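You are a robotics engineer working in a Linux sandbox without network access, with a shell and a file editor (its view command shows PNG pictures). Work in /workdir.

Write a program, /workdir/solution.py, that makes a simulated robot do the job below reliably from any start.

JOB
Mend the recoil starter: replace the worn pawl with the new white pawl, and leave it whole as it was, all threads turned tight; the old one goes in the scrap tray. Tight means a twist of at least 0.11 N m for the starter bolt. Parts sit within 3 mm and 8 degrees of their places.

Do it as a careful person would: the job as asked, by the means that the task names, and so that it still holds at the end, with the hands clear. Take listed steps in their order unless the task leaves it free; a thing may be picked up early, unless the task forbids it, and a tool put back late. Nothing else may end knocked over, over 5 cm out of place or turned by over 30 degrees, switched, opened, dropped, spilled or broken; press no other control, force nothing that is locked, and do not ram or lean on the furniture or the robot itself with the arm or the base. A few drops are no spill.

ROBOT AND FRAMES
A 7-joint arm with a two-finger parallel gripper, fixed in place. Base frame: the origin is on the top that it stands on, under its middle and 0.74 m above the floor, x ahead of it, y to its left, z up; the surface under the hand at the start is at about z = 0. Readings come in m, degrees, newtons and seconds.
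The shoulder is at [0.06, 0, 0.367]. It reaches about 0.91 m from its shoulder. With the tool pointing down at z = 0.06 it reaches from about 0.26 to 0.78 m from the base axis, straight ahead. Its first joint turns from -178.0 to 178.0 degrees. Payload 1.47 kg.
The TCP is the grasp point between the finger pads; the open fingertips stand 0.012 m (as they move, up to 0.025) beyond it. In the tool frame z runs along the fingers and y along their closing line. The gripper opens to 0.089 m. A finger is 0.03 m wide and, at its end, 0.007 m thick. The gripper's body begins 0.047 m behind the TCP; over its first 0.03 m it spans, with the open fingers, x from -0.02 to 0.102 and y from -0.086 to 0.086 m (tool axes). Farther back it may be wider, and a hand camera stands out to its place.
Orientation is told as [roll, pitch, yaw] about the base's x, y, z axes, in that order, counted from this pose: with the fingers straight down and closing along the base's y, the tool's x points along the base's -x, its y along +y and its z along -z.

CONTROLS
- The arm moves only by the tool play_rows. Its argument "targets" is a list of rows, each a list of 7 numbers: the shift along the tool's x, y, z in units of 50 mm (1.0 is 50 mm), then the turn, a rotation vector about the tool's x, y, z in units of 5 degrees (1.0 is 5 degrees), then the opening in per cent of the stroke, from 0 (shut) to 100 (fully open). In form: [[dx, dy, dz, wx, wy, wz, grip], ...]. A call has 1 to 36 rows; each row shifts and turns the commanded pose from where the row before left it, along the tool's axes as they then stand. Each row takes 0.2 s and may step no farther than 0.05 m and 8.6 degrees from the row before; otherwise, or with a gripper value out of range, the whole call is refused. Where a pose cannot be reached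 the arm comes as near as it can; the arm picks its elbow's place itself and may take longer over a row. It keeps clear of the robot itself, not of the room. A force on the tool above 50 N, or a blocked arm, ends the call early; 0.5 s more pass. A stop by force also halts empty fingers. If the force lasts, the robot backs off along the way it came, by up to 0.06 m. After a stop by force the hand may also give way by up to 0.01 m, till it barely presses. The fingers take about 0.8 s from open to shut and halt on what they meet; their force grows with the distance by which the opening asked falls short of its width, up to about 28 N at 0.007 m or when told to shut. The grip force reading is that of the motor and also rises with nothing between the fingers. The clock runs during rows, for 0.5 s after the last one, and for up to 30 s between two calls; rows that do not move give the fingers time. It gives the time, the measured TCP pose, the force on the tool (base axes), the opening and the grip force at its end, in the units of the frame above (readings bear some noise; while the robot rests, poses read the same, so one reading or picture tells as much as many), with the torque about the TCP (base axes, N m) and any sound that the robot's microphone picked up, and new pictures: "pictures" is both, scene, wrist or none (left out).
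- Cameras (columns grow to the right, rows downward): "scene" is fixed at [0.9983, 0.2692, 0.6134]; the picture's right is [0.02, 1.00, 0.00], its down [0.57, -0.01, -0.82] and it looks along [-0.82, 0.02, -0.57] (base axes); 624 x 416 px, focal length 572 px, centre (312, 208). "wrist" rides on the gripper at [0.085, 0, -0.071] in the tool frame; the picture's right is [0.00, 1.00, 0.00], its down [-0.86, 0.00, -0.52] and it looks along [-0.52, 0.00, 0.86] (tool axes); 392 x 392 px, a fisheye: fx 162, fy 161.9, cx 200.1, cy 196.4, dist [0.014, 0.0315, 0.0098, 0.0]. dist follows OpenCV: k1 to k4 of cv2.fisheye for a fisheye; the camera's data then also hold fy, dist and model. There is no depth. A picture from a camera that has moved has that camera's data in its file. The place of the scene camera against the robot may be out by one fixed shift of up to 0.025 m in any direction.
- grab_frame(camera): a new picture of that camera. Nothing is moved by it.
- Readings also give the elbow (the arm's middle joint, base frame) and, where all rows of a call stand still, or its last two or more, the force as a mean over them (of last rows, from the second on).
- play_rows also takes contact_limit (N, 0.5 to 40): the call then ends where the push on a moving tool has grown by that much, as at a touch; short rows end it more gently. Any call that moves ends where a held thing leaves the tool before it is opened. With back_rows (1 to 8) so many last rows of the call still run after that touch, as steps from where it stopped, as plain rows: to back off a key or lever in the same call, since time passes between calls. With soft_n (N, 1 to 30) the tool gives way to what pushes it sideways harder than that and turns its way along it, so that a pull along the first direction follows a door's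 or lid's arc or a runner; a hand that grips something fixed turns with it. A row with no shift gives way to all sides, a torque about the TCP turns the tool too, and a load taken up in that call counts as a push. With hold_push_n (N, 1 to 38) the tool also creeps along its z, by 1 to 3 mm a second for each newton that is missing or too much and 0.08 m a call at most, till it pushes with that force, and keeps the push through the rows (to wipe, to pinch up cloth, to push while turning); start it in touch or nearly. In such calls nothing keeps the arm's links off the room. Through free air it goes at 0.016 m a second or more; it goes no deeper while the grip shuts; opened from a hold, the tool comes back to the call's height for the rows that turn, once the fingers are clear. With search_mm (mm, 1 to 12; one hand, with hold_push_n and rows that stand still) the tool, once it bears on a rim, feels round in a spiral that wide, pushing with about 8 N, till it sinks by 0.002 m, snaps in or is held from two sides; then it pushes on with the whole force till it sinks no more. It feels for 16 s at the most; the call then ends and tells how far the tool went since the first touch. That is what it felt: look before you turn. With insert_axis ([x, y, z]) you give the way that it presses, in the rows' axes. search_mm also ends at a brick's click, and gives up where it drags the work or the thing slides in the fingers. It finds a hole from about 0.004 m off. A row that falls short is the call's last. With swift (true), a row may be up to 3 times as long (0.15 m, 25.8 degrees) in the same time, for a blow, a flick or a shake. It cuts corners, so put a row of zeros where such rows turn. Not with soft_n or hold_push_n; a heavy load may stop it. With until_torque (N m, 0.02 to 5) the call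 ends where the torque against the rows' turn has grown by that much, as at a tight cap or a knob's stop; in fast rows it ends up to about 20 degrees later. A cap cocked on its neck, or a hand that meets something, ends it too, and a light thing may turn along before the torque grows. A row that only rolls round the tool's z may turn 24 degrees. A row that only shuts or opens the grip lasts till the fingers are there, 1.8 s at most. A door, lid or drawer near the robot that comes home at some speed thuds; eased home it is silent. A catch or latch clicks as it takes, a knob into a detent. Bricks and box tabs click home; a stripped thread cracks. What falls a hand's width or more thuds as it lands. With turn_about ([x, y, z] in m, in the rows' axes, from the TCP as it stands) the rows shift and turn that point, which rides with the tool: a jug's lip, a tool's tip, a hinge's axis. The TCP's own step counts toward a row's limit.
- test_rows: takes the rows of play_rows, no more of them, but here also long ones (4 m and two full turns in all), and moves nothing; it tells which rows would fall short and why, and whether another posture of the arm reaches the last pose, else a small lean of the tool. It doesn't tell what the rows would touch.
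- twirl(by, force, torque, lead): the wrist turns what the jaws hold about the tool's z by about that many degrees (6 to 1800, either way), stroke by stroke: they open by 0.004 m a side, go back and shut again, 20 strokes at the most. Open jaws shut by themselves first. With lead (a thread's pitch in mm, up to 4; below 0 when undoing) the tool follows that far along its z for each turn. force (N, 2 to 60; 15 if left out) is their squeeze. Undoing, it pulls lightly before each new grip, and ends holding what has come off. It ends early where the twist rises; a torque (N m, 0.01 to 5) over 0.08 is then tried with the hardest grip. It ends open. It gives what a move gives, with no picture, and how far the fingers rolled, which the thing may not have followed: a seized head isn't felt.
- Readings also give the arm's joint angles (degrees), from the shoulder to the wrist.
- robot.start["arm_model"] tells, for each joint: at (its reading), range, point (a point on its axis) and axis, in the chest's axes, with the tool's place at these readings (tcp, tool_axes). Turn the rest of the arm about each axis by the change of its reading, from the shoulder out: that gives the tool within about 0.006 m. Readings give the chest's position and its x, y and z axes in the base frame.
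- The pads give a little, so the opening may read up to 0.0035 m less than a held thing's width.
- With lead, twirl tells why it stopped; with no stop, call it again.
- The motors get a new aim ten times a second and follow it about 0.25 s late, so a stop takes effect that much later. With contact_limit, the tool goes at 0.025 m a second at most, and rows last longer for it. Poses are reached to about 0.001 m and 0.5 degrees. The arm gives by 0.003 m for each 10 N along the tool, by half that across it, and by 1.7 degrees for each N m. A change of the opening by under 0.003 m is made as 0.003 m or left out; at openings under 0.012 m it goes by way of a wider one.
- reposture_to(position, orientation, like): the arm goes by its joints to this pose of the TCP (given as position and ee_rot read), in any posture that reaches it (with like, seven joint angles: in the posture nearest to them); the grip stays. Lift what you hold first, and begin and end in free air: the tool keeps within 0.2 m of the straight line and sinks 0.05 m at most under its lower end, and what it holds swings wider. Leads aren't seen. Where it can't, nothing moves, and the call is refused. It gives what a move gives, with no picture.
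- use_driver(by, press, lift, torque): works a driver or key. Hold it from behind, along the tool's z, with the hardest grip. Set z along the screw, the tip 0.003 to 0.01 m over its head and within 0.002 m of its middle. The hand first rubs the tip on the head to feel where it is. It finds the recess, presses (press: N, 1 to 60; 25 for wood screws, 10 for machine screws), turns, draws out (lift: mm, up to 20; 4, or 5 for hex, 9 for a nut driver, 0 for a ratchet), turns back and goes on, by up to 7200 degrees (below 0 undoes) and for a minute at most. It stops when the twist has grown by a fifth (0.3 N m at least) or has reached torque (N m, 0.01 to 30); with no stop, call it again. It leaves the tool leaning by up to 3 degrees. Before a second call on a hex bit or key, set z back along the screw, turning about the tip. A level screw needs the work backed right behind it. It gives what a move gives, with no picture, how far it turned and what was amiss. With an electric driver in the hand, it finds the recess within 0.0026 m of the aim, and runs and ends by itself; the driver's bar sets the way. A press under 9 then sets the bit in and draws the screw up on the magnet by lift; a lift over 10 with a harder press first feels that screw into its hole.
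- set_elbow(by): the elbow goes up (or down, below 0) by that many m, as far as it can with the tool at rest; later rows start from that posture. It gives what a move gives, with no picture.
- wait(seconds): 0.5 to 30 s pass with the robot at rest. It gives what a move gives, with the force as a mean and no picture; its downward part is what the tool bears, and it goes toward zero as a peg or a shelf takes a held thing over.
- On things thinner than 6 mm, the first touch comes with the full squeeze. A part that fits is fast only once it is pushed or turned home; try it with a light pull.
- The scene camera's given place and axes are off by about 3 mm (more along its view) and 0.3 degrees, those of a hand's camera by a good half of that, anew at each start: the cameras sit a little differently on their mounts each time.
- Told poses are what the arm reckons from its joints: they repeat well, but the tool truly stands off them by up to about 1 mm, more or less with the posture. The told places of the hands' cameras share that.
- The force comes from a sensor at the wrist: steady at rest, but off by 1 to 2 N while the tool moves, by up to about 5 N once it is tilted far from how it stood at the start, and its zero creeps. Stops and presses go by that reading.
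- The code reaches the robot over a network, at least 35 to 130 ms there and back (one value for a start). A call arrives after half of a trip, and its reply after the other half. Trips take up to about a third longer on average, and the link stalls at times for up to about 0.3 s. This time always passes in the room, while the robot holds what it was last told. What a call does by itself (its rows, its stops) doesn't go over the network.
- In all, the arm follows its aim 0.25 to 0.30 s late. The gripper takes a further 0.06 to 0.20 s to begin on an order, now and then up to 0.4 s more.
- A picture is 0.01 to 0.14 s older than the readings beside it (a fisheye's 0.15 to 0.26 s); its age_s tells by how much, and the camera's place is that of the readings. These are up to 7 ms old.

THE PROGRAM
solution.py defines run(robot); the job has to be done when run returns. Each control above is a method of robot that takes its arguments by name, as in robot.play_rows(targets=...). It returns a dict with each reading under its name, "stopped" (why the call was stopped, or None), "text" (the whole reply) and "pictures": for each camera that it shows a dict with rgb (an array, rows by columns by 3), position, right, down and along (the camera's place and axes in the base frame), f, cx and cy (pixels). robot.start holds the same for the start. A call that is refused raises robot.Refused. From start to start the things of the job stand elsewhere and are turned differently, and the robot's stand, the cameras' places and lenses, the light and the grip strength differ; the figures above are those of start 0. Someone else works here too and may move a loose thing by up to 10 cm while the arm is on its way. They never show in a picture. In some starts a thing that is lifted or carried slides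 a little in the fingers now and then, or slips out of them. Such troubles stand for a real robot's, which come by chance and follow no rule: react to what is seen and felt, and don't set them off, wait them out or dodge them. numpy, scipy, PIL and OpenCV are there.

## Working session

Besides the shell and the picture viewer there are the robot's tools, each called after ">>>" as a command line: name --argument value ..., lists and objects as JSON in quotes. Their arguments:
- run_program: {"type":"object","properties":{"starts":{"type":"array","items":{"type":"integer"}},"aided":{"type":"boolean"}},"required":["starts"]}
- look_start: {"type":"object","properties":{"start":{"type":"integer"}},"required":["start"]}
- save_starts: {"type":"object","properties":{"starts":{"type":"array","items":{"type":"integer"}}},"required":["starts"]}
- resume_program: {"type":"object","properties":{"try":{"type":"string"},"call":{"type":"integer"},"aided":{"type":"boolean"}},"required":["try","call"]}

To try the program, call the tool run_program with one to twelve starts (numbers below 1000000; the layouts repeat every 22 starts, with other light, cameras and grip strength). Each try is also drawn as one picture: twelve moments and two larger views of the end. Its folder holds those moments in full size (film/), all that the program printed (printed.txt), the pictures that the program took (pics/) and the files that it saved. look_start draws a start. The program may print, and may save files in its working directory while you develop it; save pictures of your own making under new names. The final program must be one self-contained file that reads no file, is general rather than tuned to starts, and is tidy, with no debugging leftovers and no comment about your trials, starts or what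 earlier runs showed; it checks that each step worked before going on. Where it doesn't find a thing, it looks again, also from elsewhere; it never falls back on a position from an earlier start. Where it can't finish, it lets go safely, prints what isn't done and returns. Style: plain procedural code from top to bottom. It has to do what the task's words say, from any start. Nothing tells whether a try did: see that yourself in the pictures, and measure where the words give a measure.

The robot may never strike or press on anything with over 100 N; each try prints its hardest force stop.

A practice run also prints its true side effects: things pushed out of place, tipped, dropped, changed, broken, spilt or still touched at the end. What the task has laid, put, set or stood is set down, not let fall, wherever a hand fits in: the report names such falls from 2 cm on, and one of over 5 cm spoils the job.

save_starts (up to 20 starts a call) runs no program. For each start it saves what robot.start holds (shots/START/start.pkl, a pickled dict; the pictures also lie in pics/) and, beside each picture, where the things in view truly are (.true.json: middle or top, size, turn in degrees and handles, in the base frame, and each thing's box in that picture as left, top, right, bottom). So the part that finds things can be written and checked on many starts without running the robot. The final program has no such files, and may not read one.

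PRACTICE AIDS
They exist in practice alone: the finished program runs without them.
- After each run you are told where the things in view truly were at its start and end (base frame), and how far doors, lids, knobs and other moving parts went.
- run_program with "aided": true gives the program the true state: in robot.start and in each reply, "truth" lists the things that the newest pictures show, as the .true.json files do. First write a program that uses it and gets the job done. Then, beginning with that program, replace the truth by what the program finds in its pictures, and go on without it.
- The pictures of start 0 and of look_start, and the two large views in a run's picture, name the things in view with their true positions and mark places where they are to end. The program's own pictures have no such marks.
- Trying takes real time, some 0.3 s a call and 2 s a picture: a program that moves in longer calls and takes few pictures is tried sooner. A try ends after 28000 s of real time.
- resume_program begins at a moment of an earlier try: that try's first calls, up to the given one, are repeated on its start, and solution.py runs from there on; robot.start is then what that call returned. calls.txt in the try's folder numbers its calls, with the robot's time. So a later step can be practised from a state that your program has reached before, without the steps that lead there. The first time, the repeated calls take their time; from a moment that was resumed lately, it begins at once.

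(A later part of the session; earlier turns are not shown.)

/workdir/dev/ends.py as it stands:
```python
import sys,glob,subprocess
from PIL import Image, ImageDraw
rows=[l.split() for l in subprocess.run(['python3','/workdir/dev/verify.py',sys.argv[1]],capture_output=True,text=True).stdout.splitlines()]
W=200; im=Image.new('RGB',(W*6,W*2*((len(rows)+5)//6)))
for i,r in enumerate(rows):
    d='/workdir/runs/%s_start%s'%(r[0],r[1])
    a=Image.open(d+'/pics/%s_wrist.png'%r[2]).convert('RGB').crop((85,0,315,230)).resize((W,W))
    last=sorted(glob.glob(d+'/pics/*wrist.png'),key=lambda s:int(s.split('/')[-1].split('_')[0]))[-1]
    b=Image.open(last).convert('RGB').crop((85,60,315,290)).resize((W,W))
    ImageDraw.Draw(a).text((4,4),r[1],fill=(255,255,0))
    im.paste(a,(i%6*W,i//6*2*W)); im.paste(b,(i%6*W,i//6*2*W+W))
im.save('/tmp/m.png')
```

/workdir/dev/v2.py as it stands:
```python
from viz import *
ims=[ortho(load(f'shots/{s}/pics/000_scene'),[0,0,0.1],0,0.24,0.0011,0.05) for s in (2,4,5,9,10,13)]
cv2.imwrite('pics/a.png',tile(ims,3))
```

```bash
cd /workdir && cmp solution.py keep/v6.py && echo same && python3 dev/verify.py 081; python3 dev/ends.py 081; ls runs/081_start155; cat runs/081_start155/printed.txt
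```

```text
same
081 154 230 0.67 0.9mm -0.6deg | 0.67 0.3mm -0.6deg
081 155 none
081 156 257 0.64 0.7mm -0.3deg | 0.84 0.4mm -0.2deg
081 157 234 0.66 0.4mm -0.2deg | 0.73 0.2mm -0.2deg
081 158 224 0.76 0.6mm -0.6deg | 0.68 0.3mm 0.2deg
081 159 231 0.72 0.7mm -0.3deg | 0.76 0.2mm -0.3deg
081 160 227 0.73 1.2mm -1.4deg | 0.83 0.4mm 0.0deg
081 161 241 0.69 0.5mm 1.9deg | 0.71 0.3mm -0.5deg
081 162 226 0.72 0.9mm -1.8deg | 0.65 0.2mm -0.1deg
081 163 230 0.71 0.3mm 1.7deg | 0.67 0.5mm -0.1deg
081 164 233 0.69 0.6mm -0.0deg | 0.71 0.7mm -0.4deg
calls.txt
film
film.png
pics
printed.txt
solution.py
Trying again: the pawl slipped from the fingers
Trying again: the pawl slipped from the fingers
Trying again: the pawl is not to be seen
Trying again: the pawl is not to be seen
Trying again: the pawl is not to be seen
Trying again: the pawl is not to be seen
Trying again: the fingers do not come down beside the pawl
Trying again: the pawl is not to be seen
Trying again: the fingers do not come down beside the pawl
Trying again: the fingers do not come down beside the pawl
Not done: fit the new pawl, put the plate back, put the washer back, put the bolt in, tighten the boltTraceback (most recent call last):
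  File "/workdir/dev/ends.py", line 7, in <module>
    a=Image.open(d+'/pics/%s_wrist.png'%r[2]).convert('RGB').crop((85,0,315,230)).resize((W,W))
      ~~~~~~~~~~^^^^^^^^^^^^^^^^^^^^^^^^^^^^^
    fp = builtins.open(filename, "rb")
FileNotFoundError: [Errno 2] No such file or directory: '/workdir/runs/081_start155/pics/none_wrist.png'
```

View /workdir/runs/081_start155/film.png

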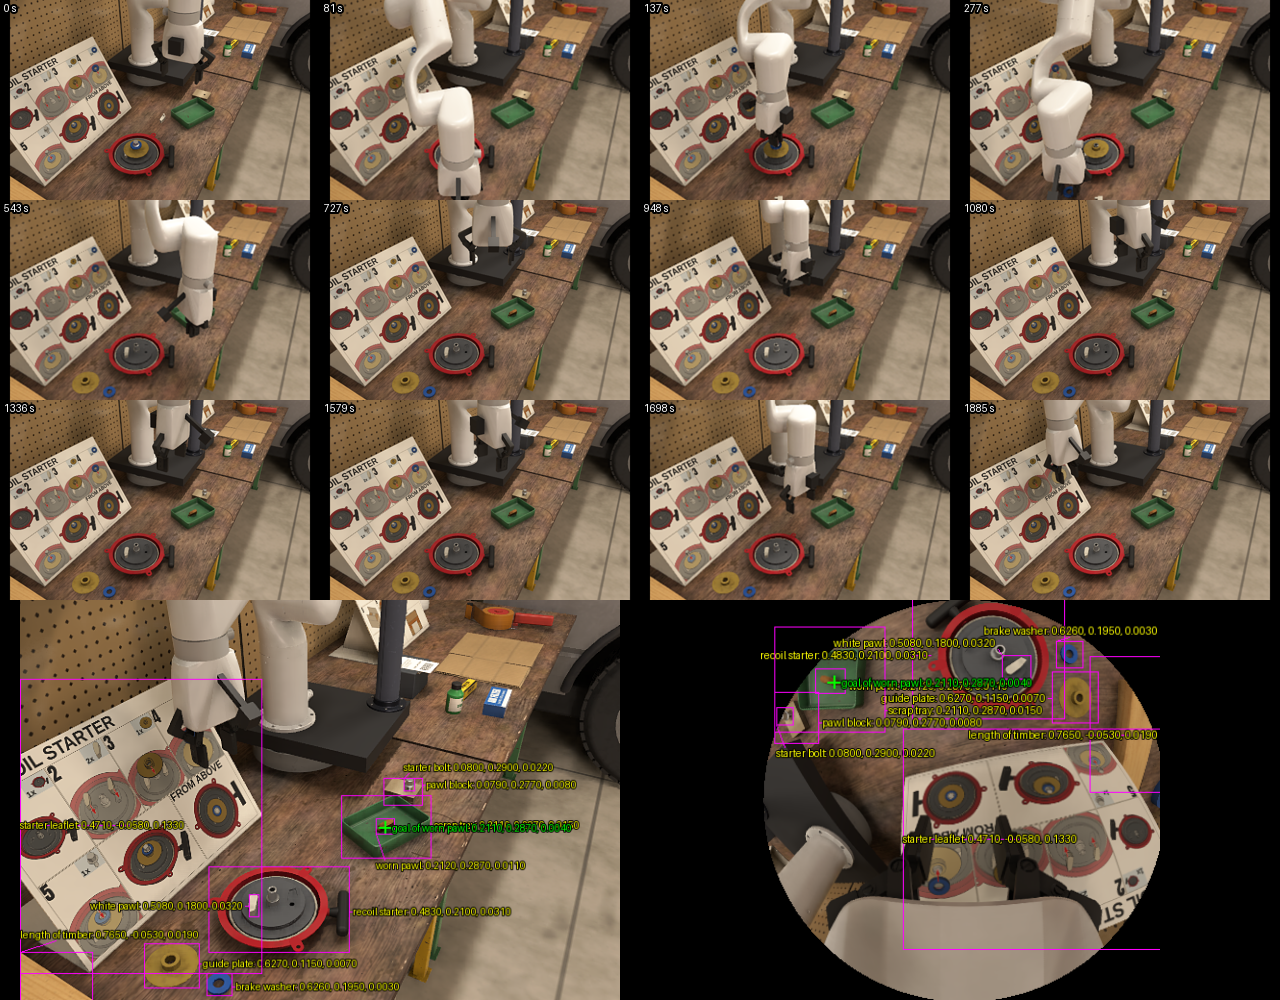

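```bash
cd /workdir && cat dev/ends.py; cat dev/strip.py; wc -l runs/081_start155/calls.txt; ls runs/081_start155/pics | grep png | tr '\n' ' '
```

```text
import sys,glob,subprocess
from PIL import Image, ImageDraw
rows=[l.split() for l in subprocess.run(['python3','/workdir/dev/verify.py',sys.argv[1]],capture_output=True,text=True).stdout.splitlines()]
W=200; im=Image.new('RGB',(W*6,W*2*((len(rows)+5)//6)))
for i,r in enumerate(rows):
    d='/workdir/runs/%s_start%s'%(r[0],r[1])
    a=Image.open(d+'/pics/%s_wrist.png'%r[2]).convert('RGB').crop((85,0,315,230)).resize((W,W))
    last=sorted(glob.glob(d+'/pics/*wrist.png'),key=lambda s:int(s.split('/')[-1].split('_')[0]))[-1]
    b=Image.open(last).convert('RGB').crop((85,60,315,290)).resize((W,W))
    ImageDraw.Draw(a).text((4,4),r[1],fill=(255,255,0))
    im.paste(a,(i%6*W,i//6*2*W)); im.paste(b,(i%6*W,i//6*2*W+W))
im.save('/tmp/m.png')
import sys,glob
from PIL import Image, ImageDraw
d=glob.glob('/workdir/runs/%s'%sys.argv[1])[0]; lo,n=int(sys.argv[2]),int(sys.argv[3]); st=int(sys.argv[4]) if len(sys.argv)>4 else 1
f=sorted(glob.glob(d+'/pics/*wrist.png'), key=lambda s:int(s.split('/')[-1].split('_')[0]))
f=[x for x in f if int(x.split('/')[-1].split('_')[0])>=lo][::st][:n]
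W=392; c=min(4,len(f)); im=Image.new('RGB',(W*c,W*((len(f)+c-1)//c)))
for i,k in enumerate(f):
    a=Image.open(k).convert('RGB'); ImageDraw.Draw(a).text((5,5),k.split('/')[-1],fill=(255,255,0)); im.paste(a,((i%c)*W,(i//c)*W))
im.save('/tmp/m.png')
888 runs/081_start155/calls.txt
000_scene.png 000_wrist.png 002_scene.png 003_wrist.png 006_wrist.png 008_wrist.png 010_wrist.png 013_wrist.png 015_wrist.png 017_wrist.png 020_wrist.png 024_wrist.png 026_wrist.png 030_wrist.png 031_scene.png 035_wrist.png 054_wrist.png 071_wrist.png 075_wrist.png 145_wrist.png 153_wrist.png 165_wrist.png 176_wrist.png 178_wrist.png 181_wrist.png 184_wrist.png 196_wrist.png 200_wrist.png 214_wrist.png 216_wrist.png 218_wrist.png 221_wrist.png 236_wrist.png 252_wrist.png 266_wrist.png 280_wrist.png 294_wrist.png 296_wrist.png 298_wrist.png 300_wrist.png 302_wrist.png 304_wrist.png 307_wrist.png 309_wrist.png 311_wrist.png 313_wrist.png 315_wrist.png 317_wrist.png 319_wrist.png 321_wrist.png 323_wrist.png 326_wrist.png 328_wrist.png 330_wrist.png 332_wrist.png 334_wrist.png 336_wrist.png 337_scene.png 339_wrist.png 341_wrist.png 343_wrist.png 345_wrist.png 347_wrist.png 349_wrist.png 351_wrist.png 354_wrist.png 356_wrist.png 358_wrist.png 360_wrist.png 362_wrist.png 364_wrist.png 365_scene.png 367_wrist.png 369_wrist.png 371_wrist.png 373_wrist.png 375_wrist.png 377_wrist.png 379_wrist.png 380_scene.png 382_wrist.png 384_wrist.png 386_wrist.png 388_wrist.png 390_wrist.png 392_wrist.png 394_wrist.png 398_wrist.png 400_wrist.png 403_wrist.png 405_wrist.png 407_wrist.png 408_scene.png 411_wrist.png 418_wrist.png 421_wrist.png 423_wrist.png 425_wrist.png 426_scene.png 429_wrist.png 431_wrist.png 433_wrist.png 435_wrist.png 437_wrist.png 438_scene.png 441_wrist.png 444_wrist.png 446_wrist.png 449_wrist.png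 453_wrist.png 455_wrist.png 457_wrist.png 460_wrist.png 462_wrist.png 464_wrist.png 466_wrist.png 468_wrist.png 470_wrist.png 472_wrist.png 474_wrist.png 476_wrist.png 478_wrist.png 480_wrist.png 482_wrist.png 484_wrist.png 487_wrist.png 489_wrist.png 491_wrist.png 494_wrist.png 496_wrist.png 498_wrist.png 499_scene.png 501_wrist.png 503_wrist.png 505_wrist.png 507_wrist.png 509_wrist.png 511_wrist.png 513_wrist.png 515_wrist.png 517_wrist.png 519_wrist.png 521_wrist.png 523_wrist.png 526_wrist.png 528_wrist.png 531_wrist.png 533_wrist.png 535_wrist.png 536_scene.png 539_wrist.png 546_wrist.png 549_wrist.png 551_wrist.png 553_wrist.png 554_scene.png 557_wrist.png 559_wrist.png 561_wrist.png 563_wrist.png 565_wrist.png 566_scene.png 569_wrist.png 573_wrist.png 575_wrist.png 579_wrist.png 581_wrist.png 583_wrist.png 586_wrist.png 588_wrist.png 590_wrist.png 591_scene.png 594_wrist.png 601_wrist.png 604_wrist.png 606_wrist.png 608_wrist.png 610_wrist.png 611_scene.png 614_wrist.png 616_wrist.png 618_wrist.png 620_wrist.png 622_wrist.png 623_scene.png 626_wrist.png 629_wrist.png 631_wrist.png 635_wrist.png 637_wrist.png 639_wrist.png 641_wrist.png 643_wrist.png 645_wrist.png 647_wrist.png 649_wrist.png 651_wrist.png 653_wrist.png 655_wrist.png 658_wrist.png 660_wrist.png 662_wrist.png 665_wrist.png 667_wrist.png 669_wrist.png 671_wrist.png 673_wrist.png 676_wrist.png 678_wrist.png 680_wrist.png 681_scene.png 684_wrist.png 687_wrist.png 689_wrist.png 691_wrist.png 692_scene.png 696_wrist.png 698_wrist.png 701_wrist.png 703_wrist.png 705_wrist.png 706_scene.png 709_wrist.png 713_wrist.png 716_wrist.png 718_wrist.png 724_wrist.png 726_wrist.png 728_wrist.png 730_wrist.png 732_wrist.png 734_wrist.png 736_wrist.png 738_wrist.png 740_wrist.png 743_wrist.png 745_wrist.png 747_wrist.png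 749_wrist.png 751_wrist.png 753_wrist.png 755_wrist.png 758_wrist.png 760_wrist.png 762_wrist.png 764_wrist.png 766_wrist.png 776_wrist.png 778_wrist.png 780_wrist.png 784_wrist.png 786_wrist.png 788_wrist.png 789_scene.png 792_wrist.png 795_wrist.png 797_wrist.png 799_wrist.png 801_wrist.png 802_scene.png 805_wrist.png 807_wrist.png 810_wrist.png 812_wrist.png 814_wrist.png 816_wrist.png 817_scene.png 820_wrist.png 822_wrist.png 825_wrist.png 827_wrist.png 829_wrist.png 833_wrist.png 835_wrist.png 837_wrist.png 839_wrist.png 841_wrist.png 843_wrist.png 845_wrist.png 847_wrist.png 849_wrist.png 851_wrist.png 853_wrist.png 855_wrist.png 857_wrist.png 860_wrist.png 863_wrist.png 865_wrist.png 867_wrist.png 869_wrist.png 871_wrist.png 879_wrist.png 881_wrist.png 884_wrist.png 886_wrist.png 888_wrist.png 890_wrist.png 892_wrist.png 894_wrist.png 896_wrist.png 898_wrist.png 900_wrist.png 903_wrist.png 905_wrist.png 907_wrist.png 909_wrist.png 911_wrist.png 913_wrist.png 915_wrist.png 917_wrist.png 919_wrist.png 932_wrist.png 934_wrist.png 936_wrist.png 
```

```bash
cd /workdir && wc src/p*.py && cat src/p0*.py src/p1*.py src/p2*.py
```

```text
   73   740  4875 src/p0_head.py
  282  1584 12763 src/p1_core.py
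  397  2580 21152 src/p2_vision.py
  403  2497 20136 src/p3_plan.py
  346  2272 17200 src/p4_hands.py
  288  1427 12485 src/p5_job.py
   92   408  3634 src/p6_run.py
 1881 11508 92245 total
"""Mend the recoil starter: swap its worn pawl for the new white one and close it up again.

A pose of the hand is (x, y, z, heading, lean), in metres and degrees.  The heading is the
way the hand camera sticks out; a positive lean points the fingers that way, camera up.
The closing line of the fingers is always level.  The pose of a thing is (x, y, z, heading,
roll); the roll tips it about its own y.  All state lives in the dict `job`.
"""
import cv2
import numpy as np
from scipy import ndimage
from scipy.optimize import least_squares
from scipy.spatial.transform import Rotation

UP = np.array([0.0, 0.0, 1.0])

# The robot.
SHOULDER = np.array([0.06, 0.0, 0.367])
UPPER_ARM, FOREARM = (0.293, 0.0525), (0.3425, 0.0775)   # length along the link, sideways offset
WRIST_BACK, WRIST_SIDE = 0.247, 0.076
FOLDED = 0.152                                           # a wrist nearer than this to the shoulder cramps the arm
STROKE = 0.089
FINGER_HALF = 0.015
GIVE = np.array([0.00015, 0.00015, 0.0003])              # m per N, tool axes
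CAMERA = np.array([0.085, 0.0, -0.071])                  # the hand camera, tool frame
STAND = np.array([(0.135, 0.21, 0.1), (-0.135, 0.21, 0.1), (-0.135, -0.13, 0.1), (0.135, -0.13, 0.1)])
STAND_POST = (-0.1, 0.165)
LOW_LEAN = 65.0                                          # the flattest that the hand comes down to the bench

# The starter: origin under its post, x toward the pull handle.
RIM_TOP, RIM_OUTER, RIM_INNER = 0.030, 0.084, 0.0723
LUG_ANGLES, LUG_CIRCLE, LUG_RADIUS, LUG_HOLE = (60, 180, 300), 0.092, 0.008, 0.003
HANDLE_OUT = 0.112
REEL_TOP, POST_TOP, PEG_OUT = 0.0314, 0.061, 0.029
RINGS = [(RIM_INNER, RIM_TOP), (0.066, 0.024), (0.058, 0.024), (0.0495, REEL_TOP), (0.04, REEL_TOP),
         (0.0105, 0.044), (0.007, POST_TOP)]             # radius and height, from the rim in to the post
PLATE_RADIUS, HUB_WIDTH, WASHER_WIDTH, WASHER_THICK = 0.038, 0.024, 0.033, 0.005
BOLT_SHANK, BOLT_HEAD, PITCH = 0.022, 0.012, 0.00125     # the bolt's origin is under its flange
BOLT_THICK, BOLT_FLATS, BOLT_FLANGE = 0.008, 0.014, 0.021
SWING = 240.0                                            # one stroke of the wrist
TWIST, LEAST_TWIST = 0.16, 0.13                          # N m to tighten to, and what will do if the fingers give no more
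PRESS = 15.0                                             # N on the bolt that keep the starter from turning with it
THREAD = 0.0078                                          # how far the bolt rises before it is free
# For the parts on the post: the height of their seat, their width in the fingers, the fingertips' height above the seat.
SEATS = {"bolt": 0.062, "washer": 0.057, "plate": 0.044}
GRIPS = {"bolt": (BOLT_FLATS, 0.005), "washer": (WASHER_WIDTH, 0.0), "plate": (HUB_WIDTH, 0.0048)}
FACETS = {"washer": 30.0, "plate": 45.0}                 # headings this far apart give the same, firmest grip

# A pawl: origin in the middle of its body, y toward the tip, x toward the bent side, the peg along -z.
PAWL_LENGTH, PAWL_WIDTH, PAWL_THICK = 0.036, 0.012, 0.012
WORN_LENGTH = 0.034                                      # a worn tip makes a pawl feel shorter
PAWL_CORNERS = [(0.005, 0.005), (0.001, 0.018), (-0.006, 0.014)]
PEG_END, PEG_RADIUS = np.array([0.0, -0.012, -0.0155]), 0.0035

BLOCK_TOP, BLOCK_HOLE, HOLE_DEPTH = 0.016, np.array([0.0, -0.012, 0.016]), 0.011

# Mixes of red, green and blue in which each thing stands out bright; of several, the darkest counts.
TINTS = {"starter": (1, -1, 0), "tray": (-1, 1, 0), "block": (0.2, 1, -0.4), "pawl": (-0.3, 0.3, 1),
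         "washer": (-1, 0, 1), "plate": (-0.3, 1.3, -1), "worn pawl": (0.3, 1, -1.5),
         "bolt": ((-0.7, 0.3, 1), (1.3, 0, -0.7), (1.6, -1, 0))}
# The least contrast and the least share of fitting outline for a thing to count as seen.
SURE = {"starter": (0.4, 0.5), "tray": (0.22, 0.4), "block": (0.15, 0.55), "pawl": (0.3, 0.62),
        "washer": (0.3, 0.5), "plate": (0.2, 0.5), "worn pawl": (0.15, 0.5), "bolt": (0.17, 0.56)}
# Which parts of a thing's pose can be seen, and the turn after which it looks alike.
FREE = {name: (0, 1) if name in ("washer", "plate") else (0, 1, 3) for name in SURE}
ALIKE = {"starter": 120, "tray": 180, "block": 360, "washer": 0.01, "plate": 0.01}
LYING = {"pawl": 0.006, "worn pawl": 0.006, "bolt": 0.01}   # height of the origin of a thing that lies on the bench
BOLT_LIES = 71.0                                         # the roll of a bolt that lies on its flange and its tip
SURVEY_HEIGHT, MAP_CELL = 0.31, 0.004
OVER_ALL = 0.105                                         # below this height the hand comes down slowly
FEEL, WARY = 0.0015, 0.003                               # m a row toward a touch that is expected, or only possible
LEAFLET_LEAN = 30.0
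BACK_LIMIT = 0.05                                        # how far the hand goes behind the foot of the leaflet


class Trouble(Exception):
    """A step did not work out."""


# ---------------------------------------------------------------- geometry

def wrap(angle, period=360.0):
    return (angle + period / 2) % period - period / 2


def turn(axis, angle):
    return Rotation.from_euler(axis, angle, degrees=True).as_matrix()


def toward(heading):
    a = np.radians(heading)
    return np.stack([np.cos(a), np.sin(a), 0 * a], -1)


def unit(v):
    return v / (np.linalg.norm(v, axis=-1, keepdims=True) + 1e-12)


def at_height(place, z):
    return np.array([place[0], place[1], z])


def bearing(place):
    """Direction of a place as seen from the arm's first joint."""
    place = np.asarray(place)
    return np.degrees(np.arctan2(place[..., 1] - SHOULDER[1], place[..., 0] - SHOULDER[0]))


def stretch(place):
    """Level distance of a place from the arm's first joint."""
    return np.linalg.norm(place[..., :2] - SHOULDER[:2], axis=-1)


def hand_axes(heading, lean):
    angles = np.stack(np.broadcast_arrays(heading, -np.asarray(lean), 180.0), -1)
    return turn("ZYX", angles)


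def tip_reach(width):
    """How far the fingertips stand beyond the TCP at an opening."""
    return float(np.interp(width, [0, 0.008, 0.018, 0.031, 0.045, 0.067, 0.089],
                           [0.0245, 0.025, 0.0253, 0.0249, 0.0237, 0.0197, 0.0122]))


def pose_for(place, point, heading, lean=0.0):
    """The pose that brings `point` (tool frame) to `place`."""
    return np.r_[np.asarray(place) - hand_axes(heading, lean) @ point, heading, lean]


def raised(pose, dz):
    return pose + [0, 0, dz, 0, 0]


# ---------------------------------------------------------------- reach

def behind(job, places):
    """How far places lie behind the foot of the leaflet.  A wall may stand right behind its top."""
    return places[..., :3] @ job["leaflet"][:3] + job["leaflet"][3]


def postures(job, poses):
    """Best arm posture for each pose: joint angles, cost (inf if out of reach), wrist, elbow."""
    def angle(a, b, about):
        return np.degrees(np.arctan2(np.sum(np.cross(a, b) * about, -1), np.sum(a * b, -1)))

    poses = np.atleast_2d(poses)
    axes = hand_axes(poses[:, 3], poses[:, 4])
    q7 = np.tile(np.arange(-165.0, 166.0, 7.5), 2)
    branch = np.repeat([1.0, -1.0], len(q7) // 2)[:, None]
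    z = axes[:, None, :, 2]
    x6 = np.einsum("nij,kj->nki", axes, toward(-q7))
    wrist = poses[:, None, :3] - WRIST_BACK * z - WRIST_SIDE * x6
    a6 = np.cross(x6, z)
    span = np.linalg.norm(wrist - SHOULDER, axis=-1, keepdims=True)
    out = (wrist - SHOULDER) / span
    upper, fore = np.hypot(*UPPER_ARM), np.hypot(*FOREARM)
    with np.errstate(invalid="ignore", divide="ignore"):
        along = (span ** 2 + upper ** 2 - fore ** 2) / (2 * span)
        aside = np.sqrt(upper ** 2 - along ** 2)
        slope3 = np.arctan2(aside, along) + np.arctan2(UPPER_ARM[1], UPPER_ARM[0])
        slope5 = np.arctan2(-aside, span - along) - np.arctan2(FOREARM[1], FOREARM[0])
        share = np.sum(a6 * out, -1, keepdims=True)
        rest = unit(a6 - share * out)
        c = -share / np.tan(slope5) / np.sqrt(1 - share ** 2)
        side = c * rest + branch * np.sqrt(1 - c ** 2) * np.cross(out, rest)
        a3 = np.cos(slope3) * out + np.sin(slope3) * side
        a5 = np.cos(slope5) * out + np.sin(slope5) * side
        a4 = np.cross(side, out)
        a2 = unit(np.cross(UP, a3))
        a2 *= np.sign(np.sum(a2 * a4, -1, keepdims=True))
        q = np.stack([np.degrees(np.arctan2(-a2[..., 0], a2[..., 1])), angle(UP, a3, a2), angle(a2, a4, a3),
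                      np.degrees(slope3 - slope5)[..., 0], angle(a4, a6, a5), angle(a5, z, a6),
                      np.broadcast_to(q7, span.shape[:2])], -1)
        elbow = SHOULDER + along * out + aside * side
        low, high = job["limits"].T
        margin = np.minimum(q - low, high - q)
        margin[..., 3] = np.minimum(margin[..., 3] + 6, q[..., 3] - 30)
        margin[..., 5] = np.minimum(margin[..., 5], q[..., 5] + 5)
        cost = (np.sum((np.maximum(25 - margin, 0) / 20) ** 2, -1) + 3 * a4[..., 2] ** 2
                + 0.3 * (q[..., 6] / 150) ** 2 + 0.5 * (q[..., 4] / 90) ** 2
                + (np.maximum(FOLDED - span.min(1), 0) / 0.008) ** 2)
        good = (margin.min(-1) > 6) & (side[..., 2] > 0.4) & (abs(a4[..., 2]) < 0.6) & (q[..., 1] > -42)
    good &= (abs(wrap(poses[:, 3] - bearing(poses))) < 156)[:, None]
    cost = np.where(good, cost, np.inf)
    best = np.arange(len(poses)), np.argmin(cost, 1)
    return q[best], cost[best], wrist[best], elbow[best]


# ---------------------------------------------------------------- moving

def note(job, reply):
    job["reply"] = reply
    job["place"] = np.array(reply["position"], float)
    job["axes"] = turn("xyz", reply["ee_rot"]) @ np.diag([-1.0, 1.0, -1.0])
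    job["force"] = reply["contact_force"] - job["no force"]
    job["width"] = reply["width"]
    return reply


def pose_now(job):
    """The pose that the arm was last told to hold."""
    axes = job["aim_axes"]
    heading = np.degrees(np.arctan2(axes[0, 1], -axes[1, 1]))
    return np.r_[job["aim"], heading, np.degrees(np.arctan2(axes[2, 0], -axes[2, 2]))]


def holding(job):
    """Whether the fingers still stand as wide as the thing that they took."""
    return bool(job["held"]) and job["width"] > max(job["held width"] - 0.004, job["opening"] + 0.002)


def play(job, poses, **options):
    """One row for each pose.  Returns why the arm stopped early, or None."""
    level_hand(job)
    for first in range(0, len(poses), 36):
        part = np.array(poses[first:first + 36])
        places = np.vstack([job["aim"], part[:, :3]])
        axes = np.concatenate([job["aim_axes"][None], hand_axes(part[:, 3], part[:, 4])])
        back = axes[:-1].transpose(0, 2, 1)
        shifts = np.einsum("nij,nj->ni", back, np.diff(places, axis=0))
        turns = Rotation.from_matrix(back @ axes[1:]).as_rotvec(degrees=True)
        rows = np.c_[shifts / 0.05, turns / 5, np.full(len(part), 100 * job["opening"] / STROKE)]
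        stopped = note(job, job["robot"].play_rows(targets=np.round(rows, 6).tolist(), **options))["stopped"]
        track_aim(job, places, axes, stopped)
        if job["held"] and not holding(job):
            raise Trouble(f"the {job['held'][0]} slipped from the fingers")
        if stopped:
            return stopped
        if np.linalg.norm(job["aim"] - places[-1]) > 0.01 or abs(job["axes"] - axes[-1]).max() > 0.06:
            raise Trouble("a place is out of reach")
    return None


def level_hand(job):
    """Take out the sideways tilt that an arm at the end of its reach may be left with."""
    axes = hand_axes(*pose_now(job)[3:])
    tilt = Rotation.from_matrix(job["aim_axes"].T @ axes).as_rotvec(degrees=True)
    if np.linalg.norm(tilt) > 2:
        count = int(np.linalg.norm(tilt) / 8) + 1
        row = [0, 0, 0, *(tilt / count / 5).tolist(), 100 * job["opening"] / STROKE]
        note(job, job["robot"].play_rows(targets=[row] * count))
        job["aim_axes"] = axes


def track_aim(job, places, axes, stopped):
    """Follow the commanded pose: readings scatter around it, so they only nudge the estimate."""
    seen = job["place"] - job["axes"] @ (GIVE * (job["force"] @ job["axes"]))
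    aim, aim_axes = places[-1], axes[-1]
    if stopped:
        share = np.linspace(0, 1, 100)[:, None, None]
        way = (places[:-1] + share * np.diff(places, axis=0)).reshape(-1, 3)
        aim = way[np.argmin(np.linalg.norm(way - seen, axis=1))]
    moved = np.ptp(places, axis=0).max() > 0.001
    job["aim"] = aim + (seen - aim) * np.where(abs(seen - aim) > 0.0018, 1.0, 0.15 * moved)
    off = Rotation.from_matrix(aim_axes.T @ job["axes"]).as_rotvec(degrees=True)
    turned = abs(axes - axes[0]).max() > 0.05
    off *= np.where(abs(off) > 1.2, 1.0, 0.15 * turned)
    job["aim_axes"] = aim_axes @ Rotation.from_rotvec(off, degrees=True).as_matrix()


def leg(job, start, end, step, swing):
    """Poses from start to end; long legs curve around the robot, but not out to the wall, and the wrist stays in range."""
    end = np.array(end, float)
    a, b = bearing(start), bearing(end)
    end[3] = start[3] + wrap(end[3] - start[3])
    if abs(end[3] - start[3] - (b - a)) > 20:
        end[3] = start[3] + (b - a) + wrap(end[3] - b) - wrap(start[3] - a)
    near, far = stretch(start), stretch(end)
    length = np.linalg.norm([far - near, np.radians(b - a) * max(near, far), end[2] - start[2]])
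    count = int(np.ceil(max(length / step, np.hypot(*(end - start)[3:]) / swing, 1)))
    share = np.arange(1, count + 1) / count
    poses = start + share[:, None] * (end - start)
    if length > 0.06:
        poses[:, :2] = SHOULDER[:2] + (near + share * (far - near))[:, None] * toward(a + share * (b - a))[:, :2]
        bulge = behind(job, poses) - max(behind(job, start), behind(job, end), BACK_LIMIT)
        poses[:, :3] -= np.maximum(bulge, 0)[:, None] * job["leaflet"][:3]
    return list(poses)


def go(job, *stations, step=0.03, swing=8.0, rest=0, **options):
    poses = [pose_now(job)]
    for station in stations:
        poses += leg(job, poses[-1], station, step, swing)
    return play(job, poses[1:] + poses[-1:] * rest, **options)


def feel_down(job, depth):
    """Sink by up to `depth`.  True if something was met."""
    stopped = go(job, raised(pose_now(job), -depth), step=FEEL, contact_limit=3)
    if stopped and "blocked" in stopped:
        raise Trouble("the arm cannot come down here")
    return bool(stopped)


def set_opening(job, width):
    job["opening"] = min(width, STROKE)
    note(job, job["robot"].play_rows(targets=[[0, 0, 0, 0, 0, 0, 100 * job["opening"] / STROKE]]))


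def spin(job, angle, sink=0.0, pace=20.0, push=0.0, **options):
    """Roll the upright hand clockwise, sinking a little and pushing lightly.  Returns why it stopped early, or None."""
< truncated lines 309-501 >
...5, 0.001, BOLT_HEAD) + [0.007, 0, 0], box(0, 0.0023, 0.004, -BOLT_SHANK) + [0.003, 0, 0]]
    for corners in pieces + holes:
        uv = np.float32(project(picture, placed(pose, corners)))
        order = cv2.convexHull(uv, returnPoints=False)[:, 0]
        order = np.r_[order, order[0]]
        rims.append((corners[order], uv[order]))
    points, normals = [], []
    for index, (corners, uv) in enumerate(rims):
        sides = np.diff(uv, axis=0)
        way = np.r_[0, np.cumsum(np.linalg.norm(sides, axis=1))]
        at = np.arange(0.01, way[-1], max(1.2, way[-1] / 100))
        spots = np.stack([np.interp(at, way, column) for column in np.c_[corners, uv].T], -1)
        keep = (spots[:, 2] > BLOCK_TOP - 0.001) | (name != "block")
        for other in range(len(pieces)):
            if other != index < len(pieces):
                keep &= [cv2.pointPolygonTest(rims[other][1], tuple(spot[3:]), True) < -1 for spot in spots]
        outward = unit(sides[np.searchsorted(way, at) - 1])[:, ::-1] * [1, -1]
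        points.append(spots[keep, :3])
        normals.append(outward[keep] * (1 if index < len(pieces) else -1))
    return np.vstack(points), np.vstack(normals)


def find_edges(picture, image, uv, normals, reach):
    """Where `image` falls most steeply along each normal: the pixels, and the fall (nan if hidden)."""
    steps = np.arange(-reach - 1, reach + 1.01, 0.25)
    line = (uv[:, None] + steps[:, None] * normals[:, None]).transpose(2, 0, 1)[::-1]
    values = ndimage.map_coordinates(image, line, order=1)
    fall = -4 * ndimage.gaussian_filter1d(values, 3, axis=1, order=1, mode="nearest")
    best = np.argmax((fall * (1 - 0.5 * (steps / reach) ** 2))[:, 4:-4], 1) + 4
    rows = np.arange(len(best))
    for _ in range(2):
        best += np.sign(fall[rows, best + 1] - fall[rows, best - 1]).astype(int) * (
            fall[rows, best] < np.maximum(fall[rows, best + 1], fall[rows, best - 1]))
    a, b, c = (fall[rows, best + k] for k in (-1, 0, 1))
    pixels = uv + (steps[best] + 0.125 * np.clip((a - c) / (a - 2 * b + c - 1e-9), -1, 1))[:, None] * normals
    seen = ndimage.map_coordinates(picture["clear"], line, order=0)[:, [0, -1]].all(1)
    return pixels, np.where(seen, b * (b >= np.maximum(a, c)), np.nan)


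def contrast(pictures, name, pose):
    """How much brighter it is just inside a thing's outline than just outside."""
    steps = [0.0]
    for picture in pictures:
        points, normals = silhouette(picture, name, pose)
        sides = (project(picture, placed(pose, points)) + np.multiply.outer([-2.5, 2.5], normals)).T[::-1]
        values = ndimage.map_coordinates(tinted(np.log(picture["rgb"] + 8.0), name), sides, order=1)
        steps += list(values[ndimage.map_coordinates(picture["clear"], sides, order=0).all(1)] @ [1, -1])
    return np.median(steps)


def fit_shape(pictures, name, pose, free=(0, 1, 3), reaches=(5, 3, 2, 2)):
    """Fit the free parts of a thing's pose to the edges seen.  Gives the pose and the share that fits.

    Six more numbers after the pose stand for the hand camera's mounting.
    """
    def view(picture):
        return remounted(picture, pose[5:]) if len(pose) > 5 else picture

    def misfit(values):
        pose[free] = values
        parts = [np.sum((project(view(picture), placed(pose, points)) - pixels) * normals, 1)
                 for picture, points, normals, pixels in edges]
        return np.concatenate(parts + [80 * pose[5:]])

    first, pose, free = pose, np.array(pose, float), list(free)
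    images = [tinted(picture["rgb"], name) for picture in pictures]
    for reach in reaches:
        edges, in_view = [], 0
        for picture, image in zip(map(view, pictures), images):
            points, normals = silhouette(picture, name, pose)
            pixels, fall = find_edges(picture, image, project(picture, placed(pose, points)), normals, reach)
            found = fall > max(1.5, 0.2 * np.percentile(np.nan_to_num(fall), 80))
            edges.append((picture, points[found], normals[found], pixels[found]))
            in_view += np.where(np.isfinite(fall), 1, 0 if name in ("starter", "tray") else 0.5).sum()
        count = sum(len(edge[1]) for edge in edges)
        if count < 4 * len(free):
            return pose, 0.0
        result = least_squares(misfit, pose[free], loss="cauchy", f_scale=0.2 * reach, x_scale="jac", max_nfev=20)
        pose[free] = result.x
        if np.linalg.norm(pose[:3] - first[:3]) > 0.04:
            return pose, 0.0
    glare = np.clip(np.median(result.fun[:count]), -0.7, 0.7)
    share = np.sum(np.exp(-((result.fun[:count] - glare) / 0.8) ** 2)) / in_view
    return pose, share * np.clip(contrast(map(view, pictures), name, pose) / (1.5 * SURE[name][0]), 0, 1)


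# ---------------------------------------------------------------- finding things

def marks(pictures, name, middle, half, z=0.0):
    """Places around `middle` where a patch of the thing's colour and size shows: (score, pose), best first."""
    pieces, holes = shape_of(name)
    size = abs(pieces[0][:, :2]).max()
    cell = 0.004 if size > 0.05 else 0.002
    grid = level_grid(at_height(middle, z + pieces[0][:, 2].max() * (name != "bolt")), half + size, cell)
    colours, seen = mosaic(pictures, grid)
    if not seen.any():
        return []
    image = tinted(colours, name)
    image, seen = np.float32(np.maximum(image, np.percentile(image[seen], 25)) * seen), np.float32(seen)
    local = level_grid(np.zeros(3), 1.3 * size + 5 * cell, cell)
    best, best_heading = np.full(image.shape, -9.0), np.zeros(image.shape)
    for heading in range(0, 1 if name in ("starter", "washer", "plate", "bolt") else 180, 15):
        body, hollow = np.zeros((2,) + local.shape[:2], np.uint8)
        for mask, parts in ((body, pieces[:1]), (hollow, holes[:1])):
            for part in parts:
                corners = (part @ turn("z", heading).T)[:, :2] / cell + len(local) // 2
                cv2.fillConvexPoly(mask, cv2.convexHull(np.round(corners).astype(np.int32)), 1)
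        inner = ndimage.binary_erosion(body > hollow)
        outer = ndimage.binary_dilation(body, iterations=4) & ~ndimage.binary_dilation(body)
        own = local @ turn("z", heading)
        quarters = [(sx * own[..., 0] >= 0) & (sy * own[..., 1] >= 0) for sx in (-1, 1) for sy in (-1, 1)]
        kernels = [np.float32(zone & quarter) for zone in (inner, outer) for quarter in quarters]
        means = np.array([cv2.filter2D(image, -1, kernel) / np.maximum(cv2.filter2D(seen, -1, kernel), 0.5)
                          for kernel in kernels])
        steps = np.sort(np.where(means[4:] * means[:4] == 0, 0, means[:4] - means[4:]), 0)
        score = steps[:2].mean(0) * (cv2.filter2D(seen, -1, np.float32(outer) / outer.sum()) > 0.7)
        best_heading[score > best] = heading
        best = np.maximum(best, score)
    peaks = np.argwhere((best == ndimage.maximum_filter(best, round(2 * size / cell))) & (best > 0.1))
    found = [(best[i, j], np.r_[grid[i, j, :2], z, best_heading[i, j], 0]) for i, j in peaks]
    return sorted(found, key=lambda mark: -mark[0])


def starter_turn(pictures, middle):
    """Direction of the pull handle: the lugs leave three choices, and the dark one is it."""
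    ring = at_height(middle, RIM_TOP) + np.multiply.outer([0.089, 0.093, 0.097], toward(np.arange(0.0, 360.0)))
    red = sum(((rgb[..., 0] > 2.2 * rgb[..., 1] + 5) & seen).mean(0)
              for rgb, seen in (from_above(picture, ring) for picture in pictures))
    lugs = ndimage.uniform_filter1d(red, 9, mode="wrap") - ndimage.uniform_filter1d(red, 25, mode="wrap")
    choices = np.argmax(lugs.reshape(3, 120).sum(0)) + np.array(LUG_ANGLES)
    probes = np.array([(x, y, 0.015) for x in (HANDLE_OUT, HANDLE_OUT + 0.026) for y in np.linspace(-0.03, 0.03, 13)])
    probes = np.array([at_height(middle, 0) + probes @ turn("z", choice).T for choice in choices])
    darkness = 0
    for picture in pictures:
        rgb, seen = from_above(picture, probes)
        darkness += np.sum(np.clip(np.log((rgb[:, 13:, 0] + 5) / (rgb[:, :13, 0] + 5)), -0.5, 0.5)
                           * seen[:, 13:] * seen[:, :13], 1)
    return float(choices[np.argmax(darkness)])


def bare_bench(pictures, grid, starter):
    """Which cells of the grid are bare wood: coloured like that by the starter, its grain alike in all pictures."""
    grains, count = [], 0
    for picture in pictures:
        rgb, seen = from_above(picture, grid)
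        light = cv2.GaussianBlur(np.log(rgb.sum(-1) + 20), (0, 0), 0.6)
        seen = ndimage.binary_erosion(seen, iterations=3)
        grains.append(seen * np.clip(light - cv2.medianBlur(light, 5), -0.02, 0.02))
        count = count + seen
    power = np.sum(np.square(grains), 0)
    alike = (ndimage.gaussian_filter(np.sum(grains, 0) ** 2 - power, 3)
             / (ndimage.gaussian_filter(power * (count - 1), 3) + 1e-9))
    colours = cv2.GaussianBlur(mosaic(pictures, grid)[0], (0, 0), 1.0)
    near = abs(np.linalg.norm(grid[..., :2] - starter[:2], axis=-1) - 0.14) < 0.04
    plain = (alike > 0.45 * np.percentile(alike[near], 70)) & (count > 1)
    plain &= np.hypot(*np.gradient(colours, axis=(0, 1))).max(-1) < 0.085
    near &= plain
    tone = colours @ np.array([[1, -1, 0], [0, 1, -1], [0.07, 0.07, 0.07]]).T
    plain &= np.linalg.norm(tone - np.median(tone[near], 0), axis=-1) < 0.2
    labels = ndimage.label(ndimage.binary_opening(plain, iterations=3))[0]
    return (np.bincount(labels[near], minlength=labels.max() + 1) > 0.1 * near.sum())[labels] & (labels > 0)


def rays(picture, pixels):
    flat = (pixels + 0.5 - [picture["cx"], picture["cy"]]) / [picture["f"], picture["fy"]]
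    angles = np.linspace(0, 1.4, 200)
    angle = np.interp(np.hypot(*flat.T), angles * np.polyval(np.r_[picture["dist"][::-1], 1], angles ** 2), angles)
    return np.c_[unit(flat) * np.sin(angle)[:, None], np.cos(angle)] @ picture["frame"]


def high_points(pictures):
    """Points above the bench, from corners followed through three neighbouring hand pictures."""
    greys = [cv2.cvtColor(picture["rgb"], cv2.COLOR_RGB2GRAY) for picture in pictures]
    greys = [cv2.addWeighted(grey, 1.5, cv2.GaussianBlur(grey, (0, 0), 12), -1.5, 128) for grey in greys]
    clear = cv2.erode(pictures[0]["clear"], np.ones((9, 9)))
    found = []
    for first, picture in enumerate(pictures):
        corners = cv2.goodFeaturesToTrack(greys[first], 900, 0.005, 4, mask=clear)[:, 0]
        sight = rays(picture, corners)
        for distance in (0.16, 0.22, 0.3, 0.5):
            lines, good = [], True
            for other, grey in zip(pictures, greys):
                guess = np.float32(project(other, picture["eye"] + distance * sight))
                pixels, ok, error = cv2.calcOpticalFlowPyrLK(greys[first], grey, corners, guess, winSize=(11, 11),
                                                             maxLevel=1, flags=cv2.OPTFLOW_USE_INITIAL_FLOW)
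                good &= (ok[:, 0] > 0) & (error[:, 0] < 14) & (ndimage.map_coordinates(clear, pixels.T[::-1], order=0) > 0)
                lines.append(rays(other, pixels))
            across = np.eye(3) - np.einsum("vni,vnj->vnij", lines, lines)
            eyes = np.array([other["eye"] for other in pictures])
            points = np.linalg.solve(across.sum(0) + 1e-9 * np.eye(3),
                                     np.einsum("vnij,vj->ni", across, eyes)[..., None])[..., 0]
            miss = np.linalg.norm(unit(points - eyes[:, None]) - lines, axis=-1).max(0)
            found.append(points[good & (miss < 0.003) & (points[:, 2] > 0.025)
                                & (np.linalg.norm(points - eyes[0], axis=1) < 0.7)])
    points = np.vstack(found)
    points = points[np.unique(np.round(points / 0.012), axis=0, return_index=True)[1]]
    return points[np.sum(np.linalg.norm(points[:, None] - points, axis=-1) < 0.035, 1) > 4]


def on_plane(points, lean):
    """The plane leaning back by `lean` that holds the most points: the way it leans, and which points."""
    backs = toward(np.arange(0.0, 360.0))
    if len(points) == 0:
        return backs[0], np.zeros(0, bool)
    depths = (backs * np.cos(np.radians(lean)) - UP * np.sin(np.radians(lean))) @ points.T
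    on = abs(depths[:, None] - depths[:, ::3, None]) < 0.007
    best = np.unravel_index(np.argmax(on.sum(-1)), on.shape[:2])
    return backs[best[0]], on[best]


def leaflet_face(points, starter):
    """Those of the high points that lie on the leaflet, not on the wall behind it, and the way it leans."""
    points = points[np.linalg.norm(points[:, :2] - starter[:2], axis=1) > RIM_OUTER]
    back, wall = on_plane(points, 0)
    if wall.sum() > 15 and points[wall, 2].std() > 0.025:
        points = points[abs((points - points[wall].mean(0)) @ back) > 0.015]
    back, face = on_plane(points, LEAFLET_LEAN)
    return points[face], back


def leaning_board(face, back, grid, bare):
    """The leaflet, filled in from the points on its face: its points, and the upright plane through its foot."""
    across, slope = np.cross(UP, back), UP + np.tan(np.radians(LEAFLET_LEAN)) * back
    foot = face.mean(0) - face[:, 2].mean() * slope
    steps = np.arange(-0.45, 0.451, 0.01)
    covered = ndimage.label(on_grid(grid, bare, foot + 0.015 * back + steps[:, None] * across) == 0)[0]
    steps = steps[covered == covered[len(steps) // 2]]
    board = [foot + step * across + z * slope for step in steps for z in np.arange(0, 0.28, 0.025)]
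    return np.array(board), np.r_[back, -back @ foot]


def on_grid(grid, values, places):
    cells = (np.atleast_2d(places)[..., :2] - grid[0, 0, :2]) / (grid[0, 1, 0] - grid[0, 0, 0])
    return ndimage.map_coordinates(np.float32(values), [cells[..., 1], cells[..., 0]], order=0)


def guesses(pictures, name, pose, fallen):
    """The poses that a mark may stand for.  A fallen part may lie in more ways."""
    if name == "starter":
        return [np.r_[pose[:3], starter_turn(pictures, pose), 0]]
    if name == "bolt":
        lying = [pose + np.r_[0.006 * toward(heading) - 0.005 * fallen * UP, heading, 85] for heading in range(0, 360, 30)]
        return lying + [pose] * fallen
    if "pawl" in name:
        turns = [(flip, roll) for flip in (0, 180) for roll in (0, 90, 180, 270)]
    elif name in FACETS:
        turns = [(0, 0)] + [(heading, 20) for heading in range(0, 360, 60)] * fallen
    else:
        turns = [(flip, 0) for flip in range(0, ALIKE[name], 90)]
    return [pose + [0, 0, 0, heading, roll] for heading, roll in turns]


def best_fit(pictures, name, found, fallen=False):
    """The pose that fits best among those that the marks stand for, and its share."""
    def free(guess):
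        tips_freely = name in FACETS or (name == "bolt" and not upright(guess))
        return range(4 + tips_freely) if fallen else FREE[name]

    fits = [fit_shape(pictures, name, guess, free(guess)) for _, pose in found for guess in guesses(pictures, name, pose, fallen)]
    return max(fits, key=lambda fit: fit[1], default=(None, 0.0))
```

```bash
cd /workdir && python3 dev/strip.py 081_start155 196 16 1 && cp /tmp/m.png /tmp/a.png && sed -n 170,300p runs/081_start155/calls.txt | cut -c1-170
```

```text
170 361.9 s play_rows
171 362.7 s play_rows
172 363.9 s play_rows
173 365.1 s play_rows
174 372.9 s play_rows
175 373.9 s play_rows
176 376.1 s play_rows
177 377.9 s play_rows
178 380.2 s play_rows
179 380.2 s grab_frame
180 382.1 s play_rows
181 382.1 s grab_frame
182 383.9 s play_rows
183 384.0 s grab_frame
184 390.5 s play_rows
185 390.5 s grab_frame
186 392.1 s play_rows
187 397.9 s play_rows
188 399.1 s play_rows
189 402.1 s play_rows
190 403.3 s play_rows
191 404.7 s play_rows
192 410.6 s play_rows
193 413.2 s play_rows
194 416.5 s play_rows
195 417.5 s play_rows
196 418.7 s play_rows
197 426.5 s play_rows
198 427.3 s play_rows
199 427.4 s grab_frame
200 428.9 s play_rows
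201 431.8 s play_rows
202 434.9 s play_rows
203 440.6 s play_rows
204 441.4 s play_rows
205 442.6 s play_rows
206 444.0 s play_rows
207 447.8 s play_rows
208 450.6 s play_rows
209 454.5 s play_rows
210 455.4 s play_rows
211 456.6 s play_rows
212 460.9 s play_rows
213 460.9 s grab_frame
214 462.4 s play_rows
215 465.4 s play_rows
216 468.8 s play_rows
217 474.8 s play_rows
218 475.6 s play_rows
219 476.8 s play_rows
220 478.2 s play_rows
221 481.6 s play_rows
222 485.5 s play_rows
223 486.4 s play_rows
224 487.6 s play_rows
225 490.3 s play_rows
226 490.3 s grab_frame
227 491.5 s play_rows
228 494.5 s play_rows
229 497.9 s play_rows
230 503.9 s play_rows
231 504.8 s play_rows
232 505.9 s play_rows
233 507.1 s play_rows
234 510.5 s play_rows
235 514.3 s play_rows
236 515.5 s play_rows
237 516.6 s play_rows
238 519.3 s play_rows
239 519.3 s grab_frame
240 520.4 s play_rows
241 523.4 s play_rows
242 526.8 s play_rows
243 532.9 s play_rows
244 533.7 s play_rows
245 534.9 s play_rows
246 536.1 s play_rows
247 540.0 s play_rows
248 541.0 s play_rows
249 543.2 s play_rows
250 544.8 s play_rows
251 547.2 s play_rows
252 547.3 s grab_frame
253 549.1 s play_rows
254 549.1 s grab_frame
255 551.2 s play_rows
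256 551.2 s grab_frame
257 557.8 s play_rows
258 557.8 s grab_frame
259 559.6 s play_rows
260 559.7 s grab_frame
261 561.5 s play_rows
262 561.6 s grab_frame
263 572.0 s play_rows
264 572.0 s grab_frame
265 574.0 s play_rows
266 574.1 s grab_frame
267 576.1 s play_rows
268 576.1 s grab_frame
269 585.4 s play_rows
270 585.5 s grab_frame
271 587.3 s play_rows
272 587.3 s grab_frame
273 589.2 s play_rows
274 589.2 s grab_frame
275 597.9 s play_rows
276 597.9 s grab_frame
277 599.8 s play_rows
278 599.8 s grab_frame
279 601.6 s play_rows
280 601.7 s grab_frame
281 610.3 s play_rows
282 610.4 s grab_frame
283 612.4 s play_rows
284 612.5 s grab_frame
285 614.3 s play_rows
286 614.4 s grab_frame
287 623.0 s play_rows
288 623.1 s grab_frame
289 624.9 s play_rows
290 625.0 s grab_frame
291 627.0 s play_rows
292 627.0 s grab_frame
293 632.8 s grab_frame
294 640.2 s play_rows
295 640.2 s grab_frame
296 642.1 s play_rows
297 642.1 s grab_frame
298 644.1 s play_rows
299 644.2 s grab_frame
300 653.4 s play_rows
```

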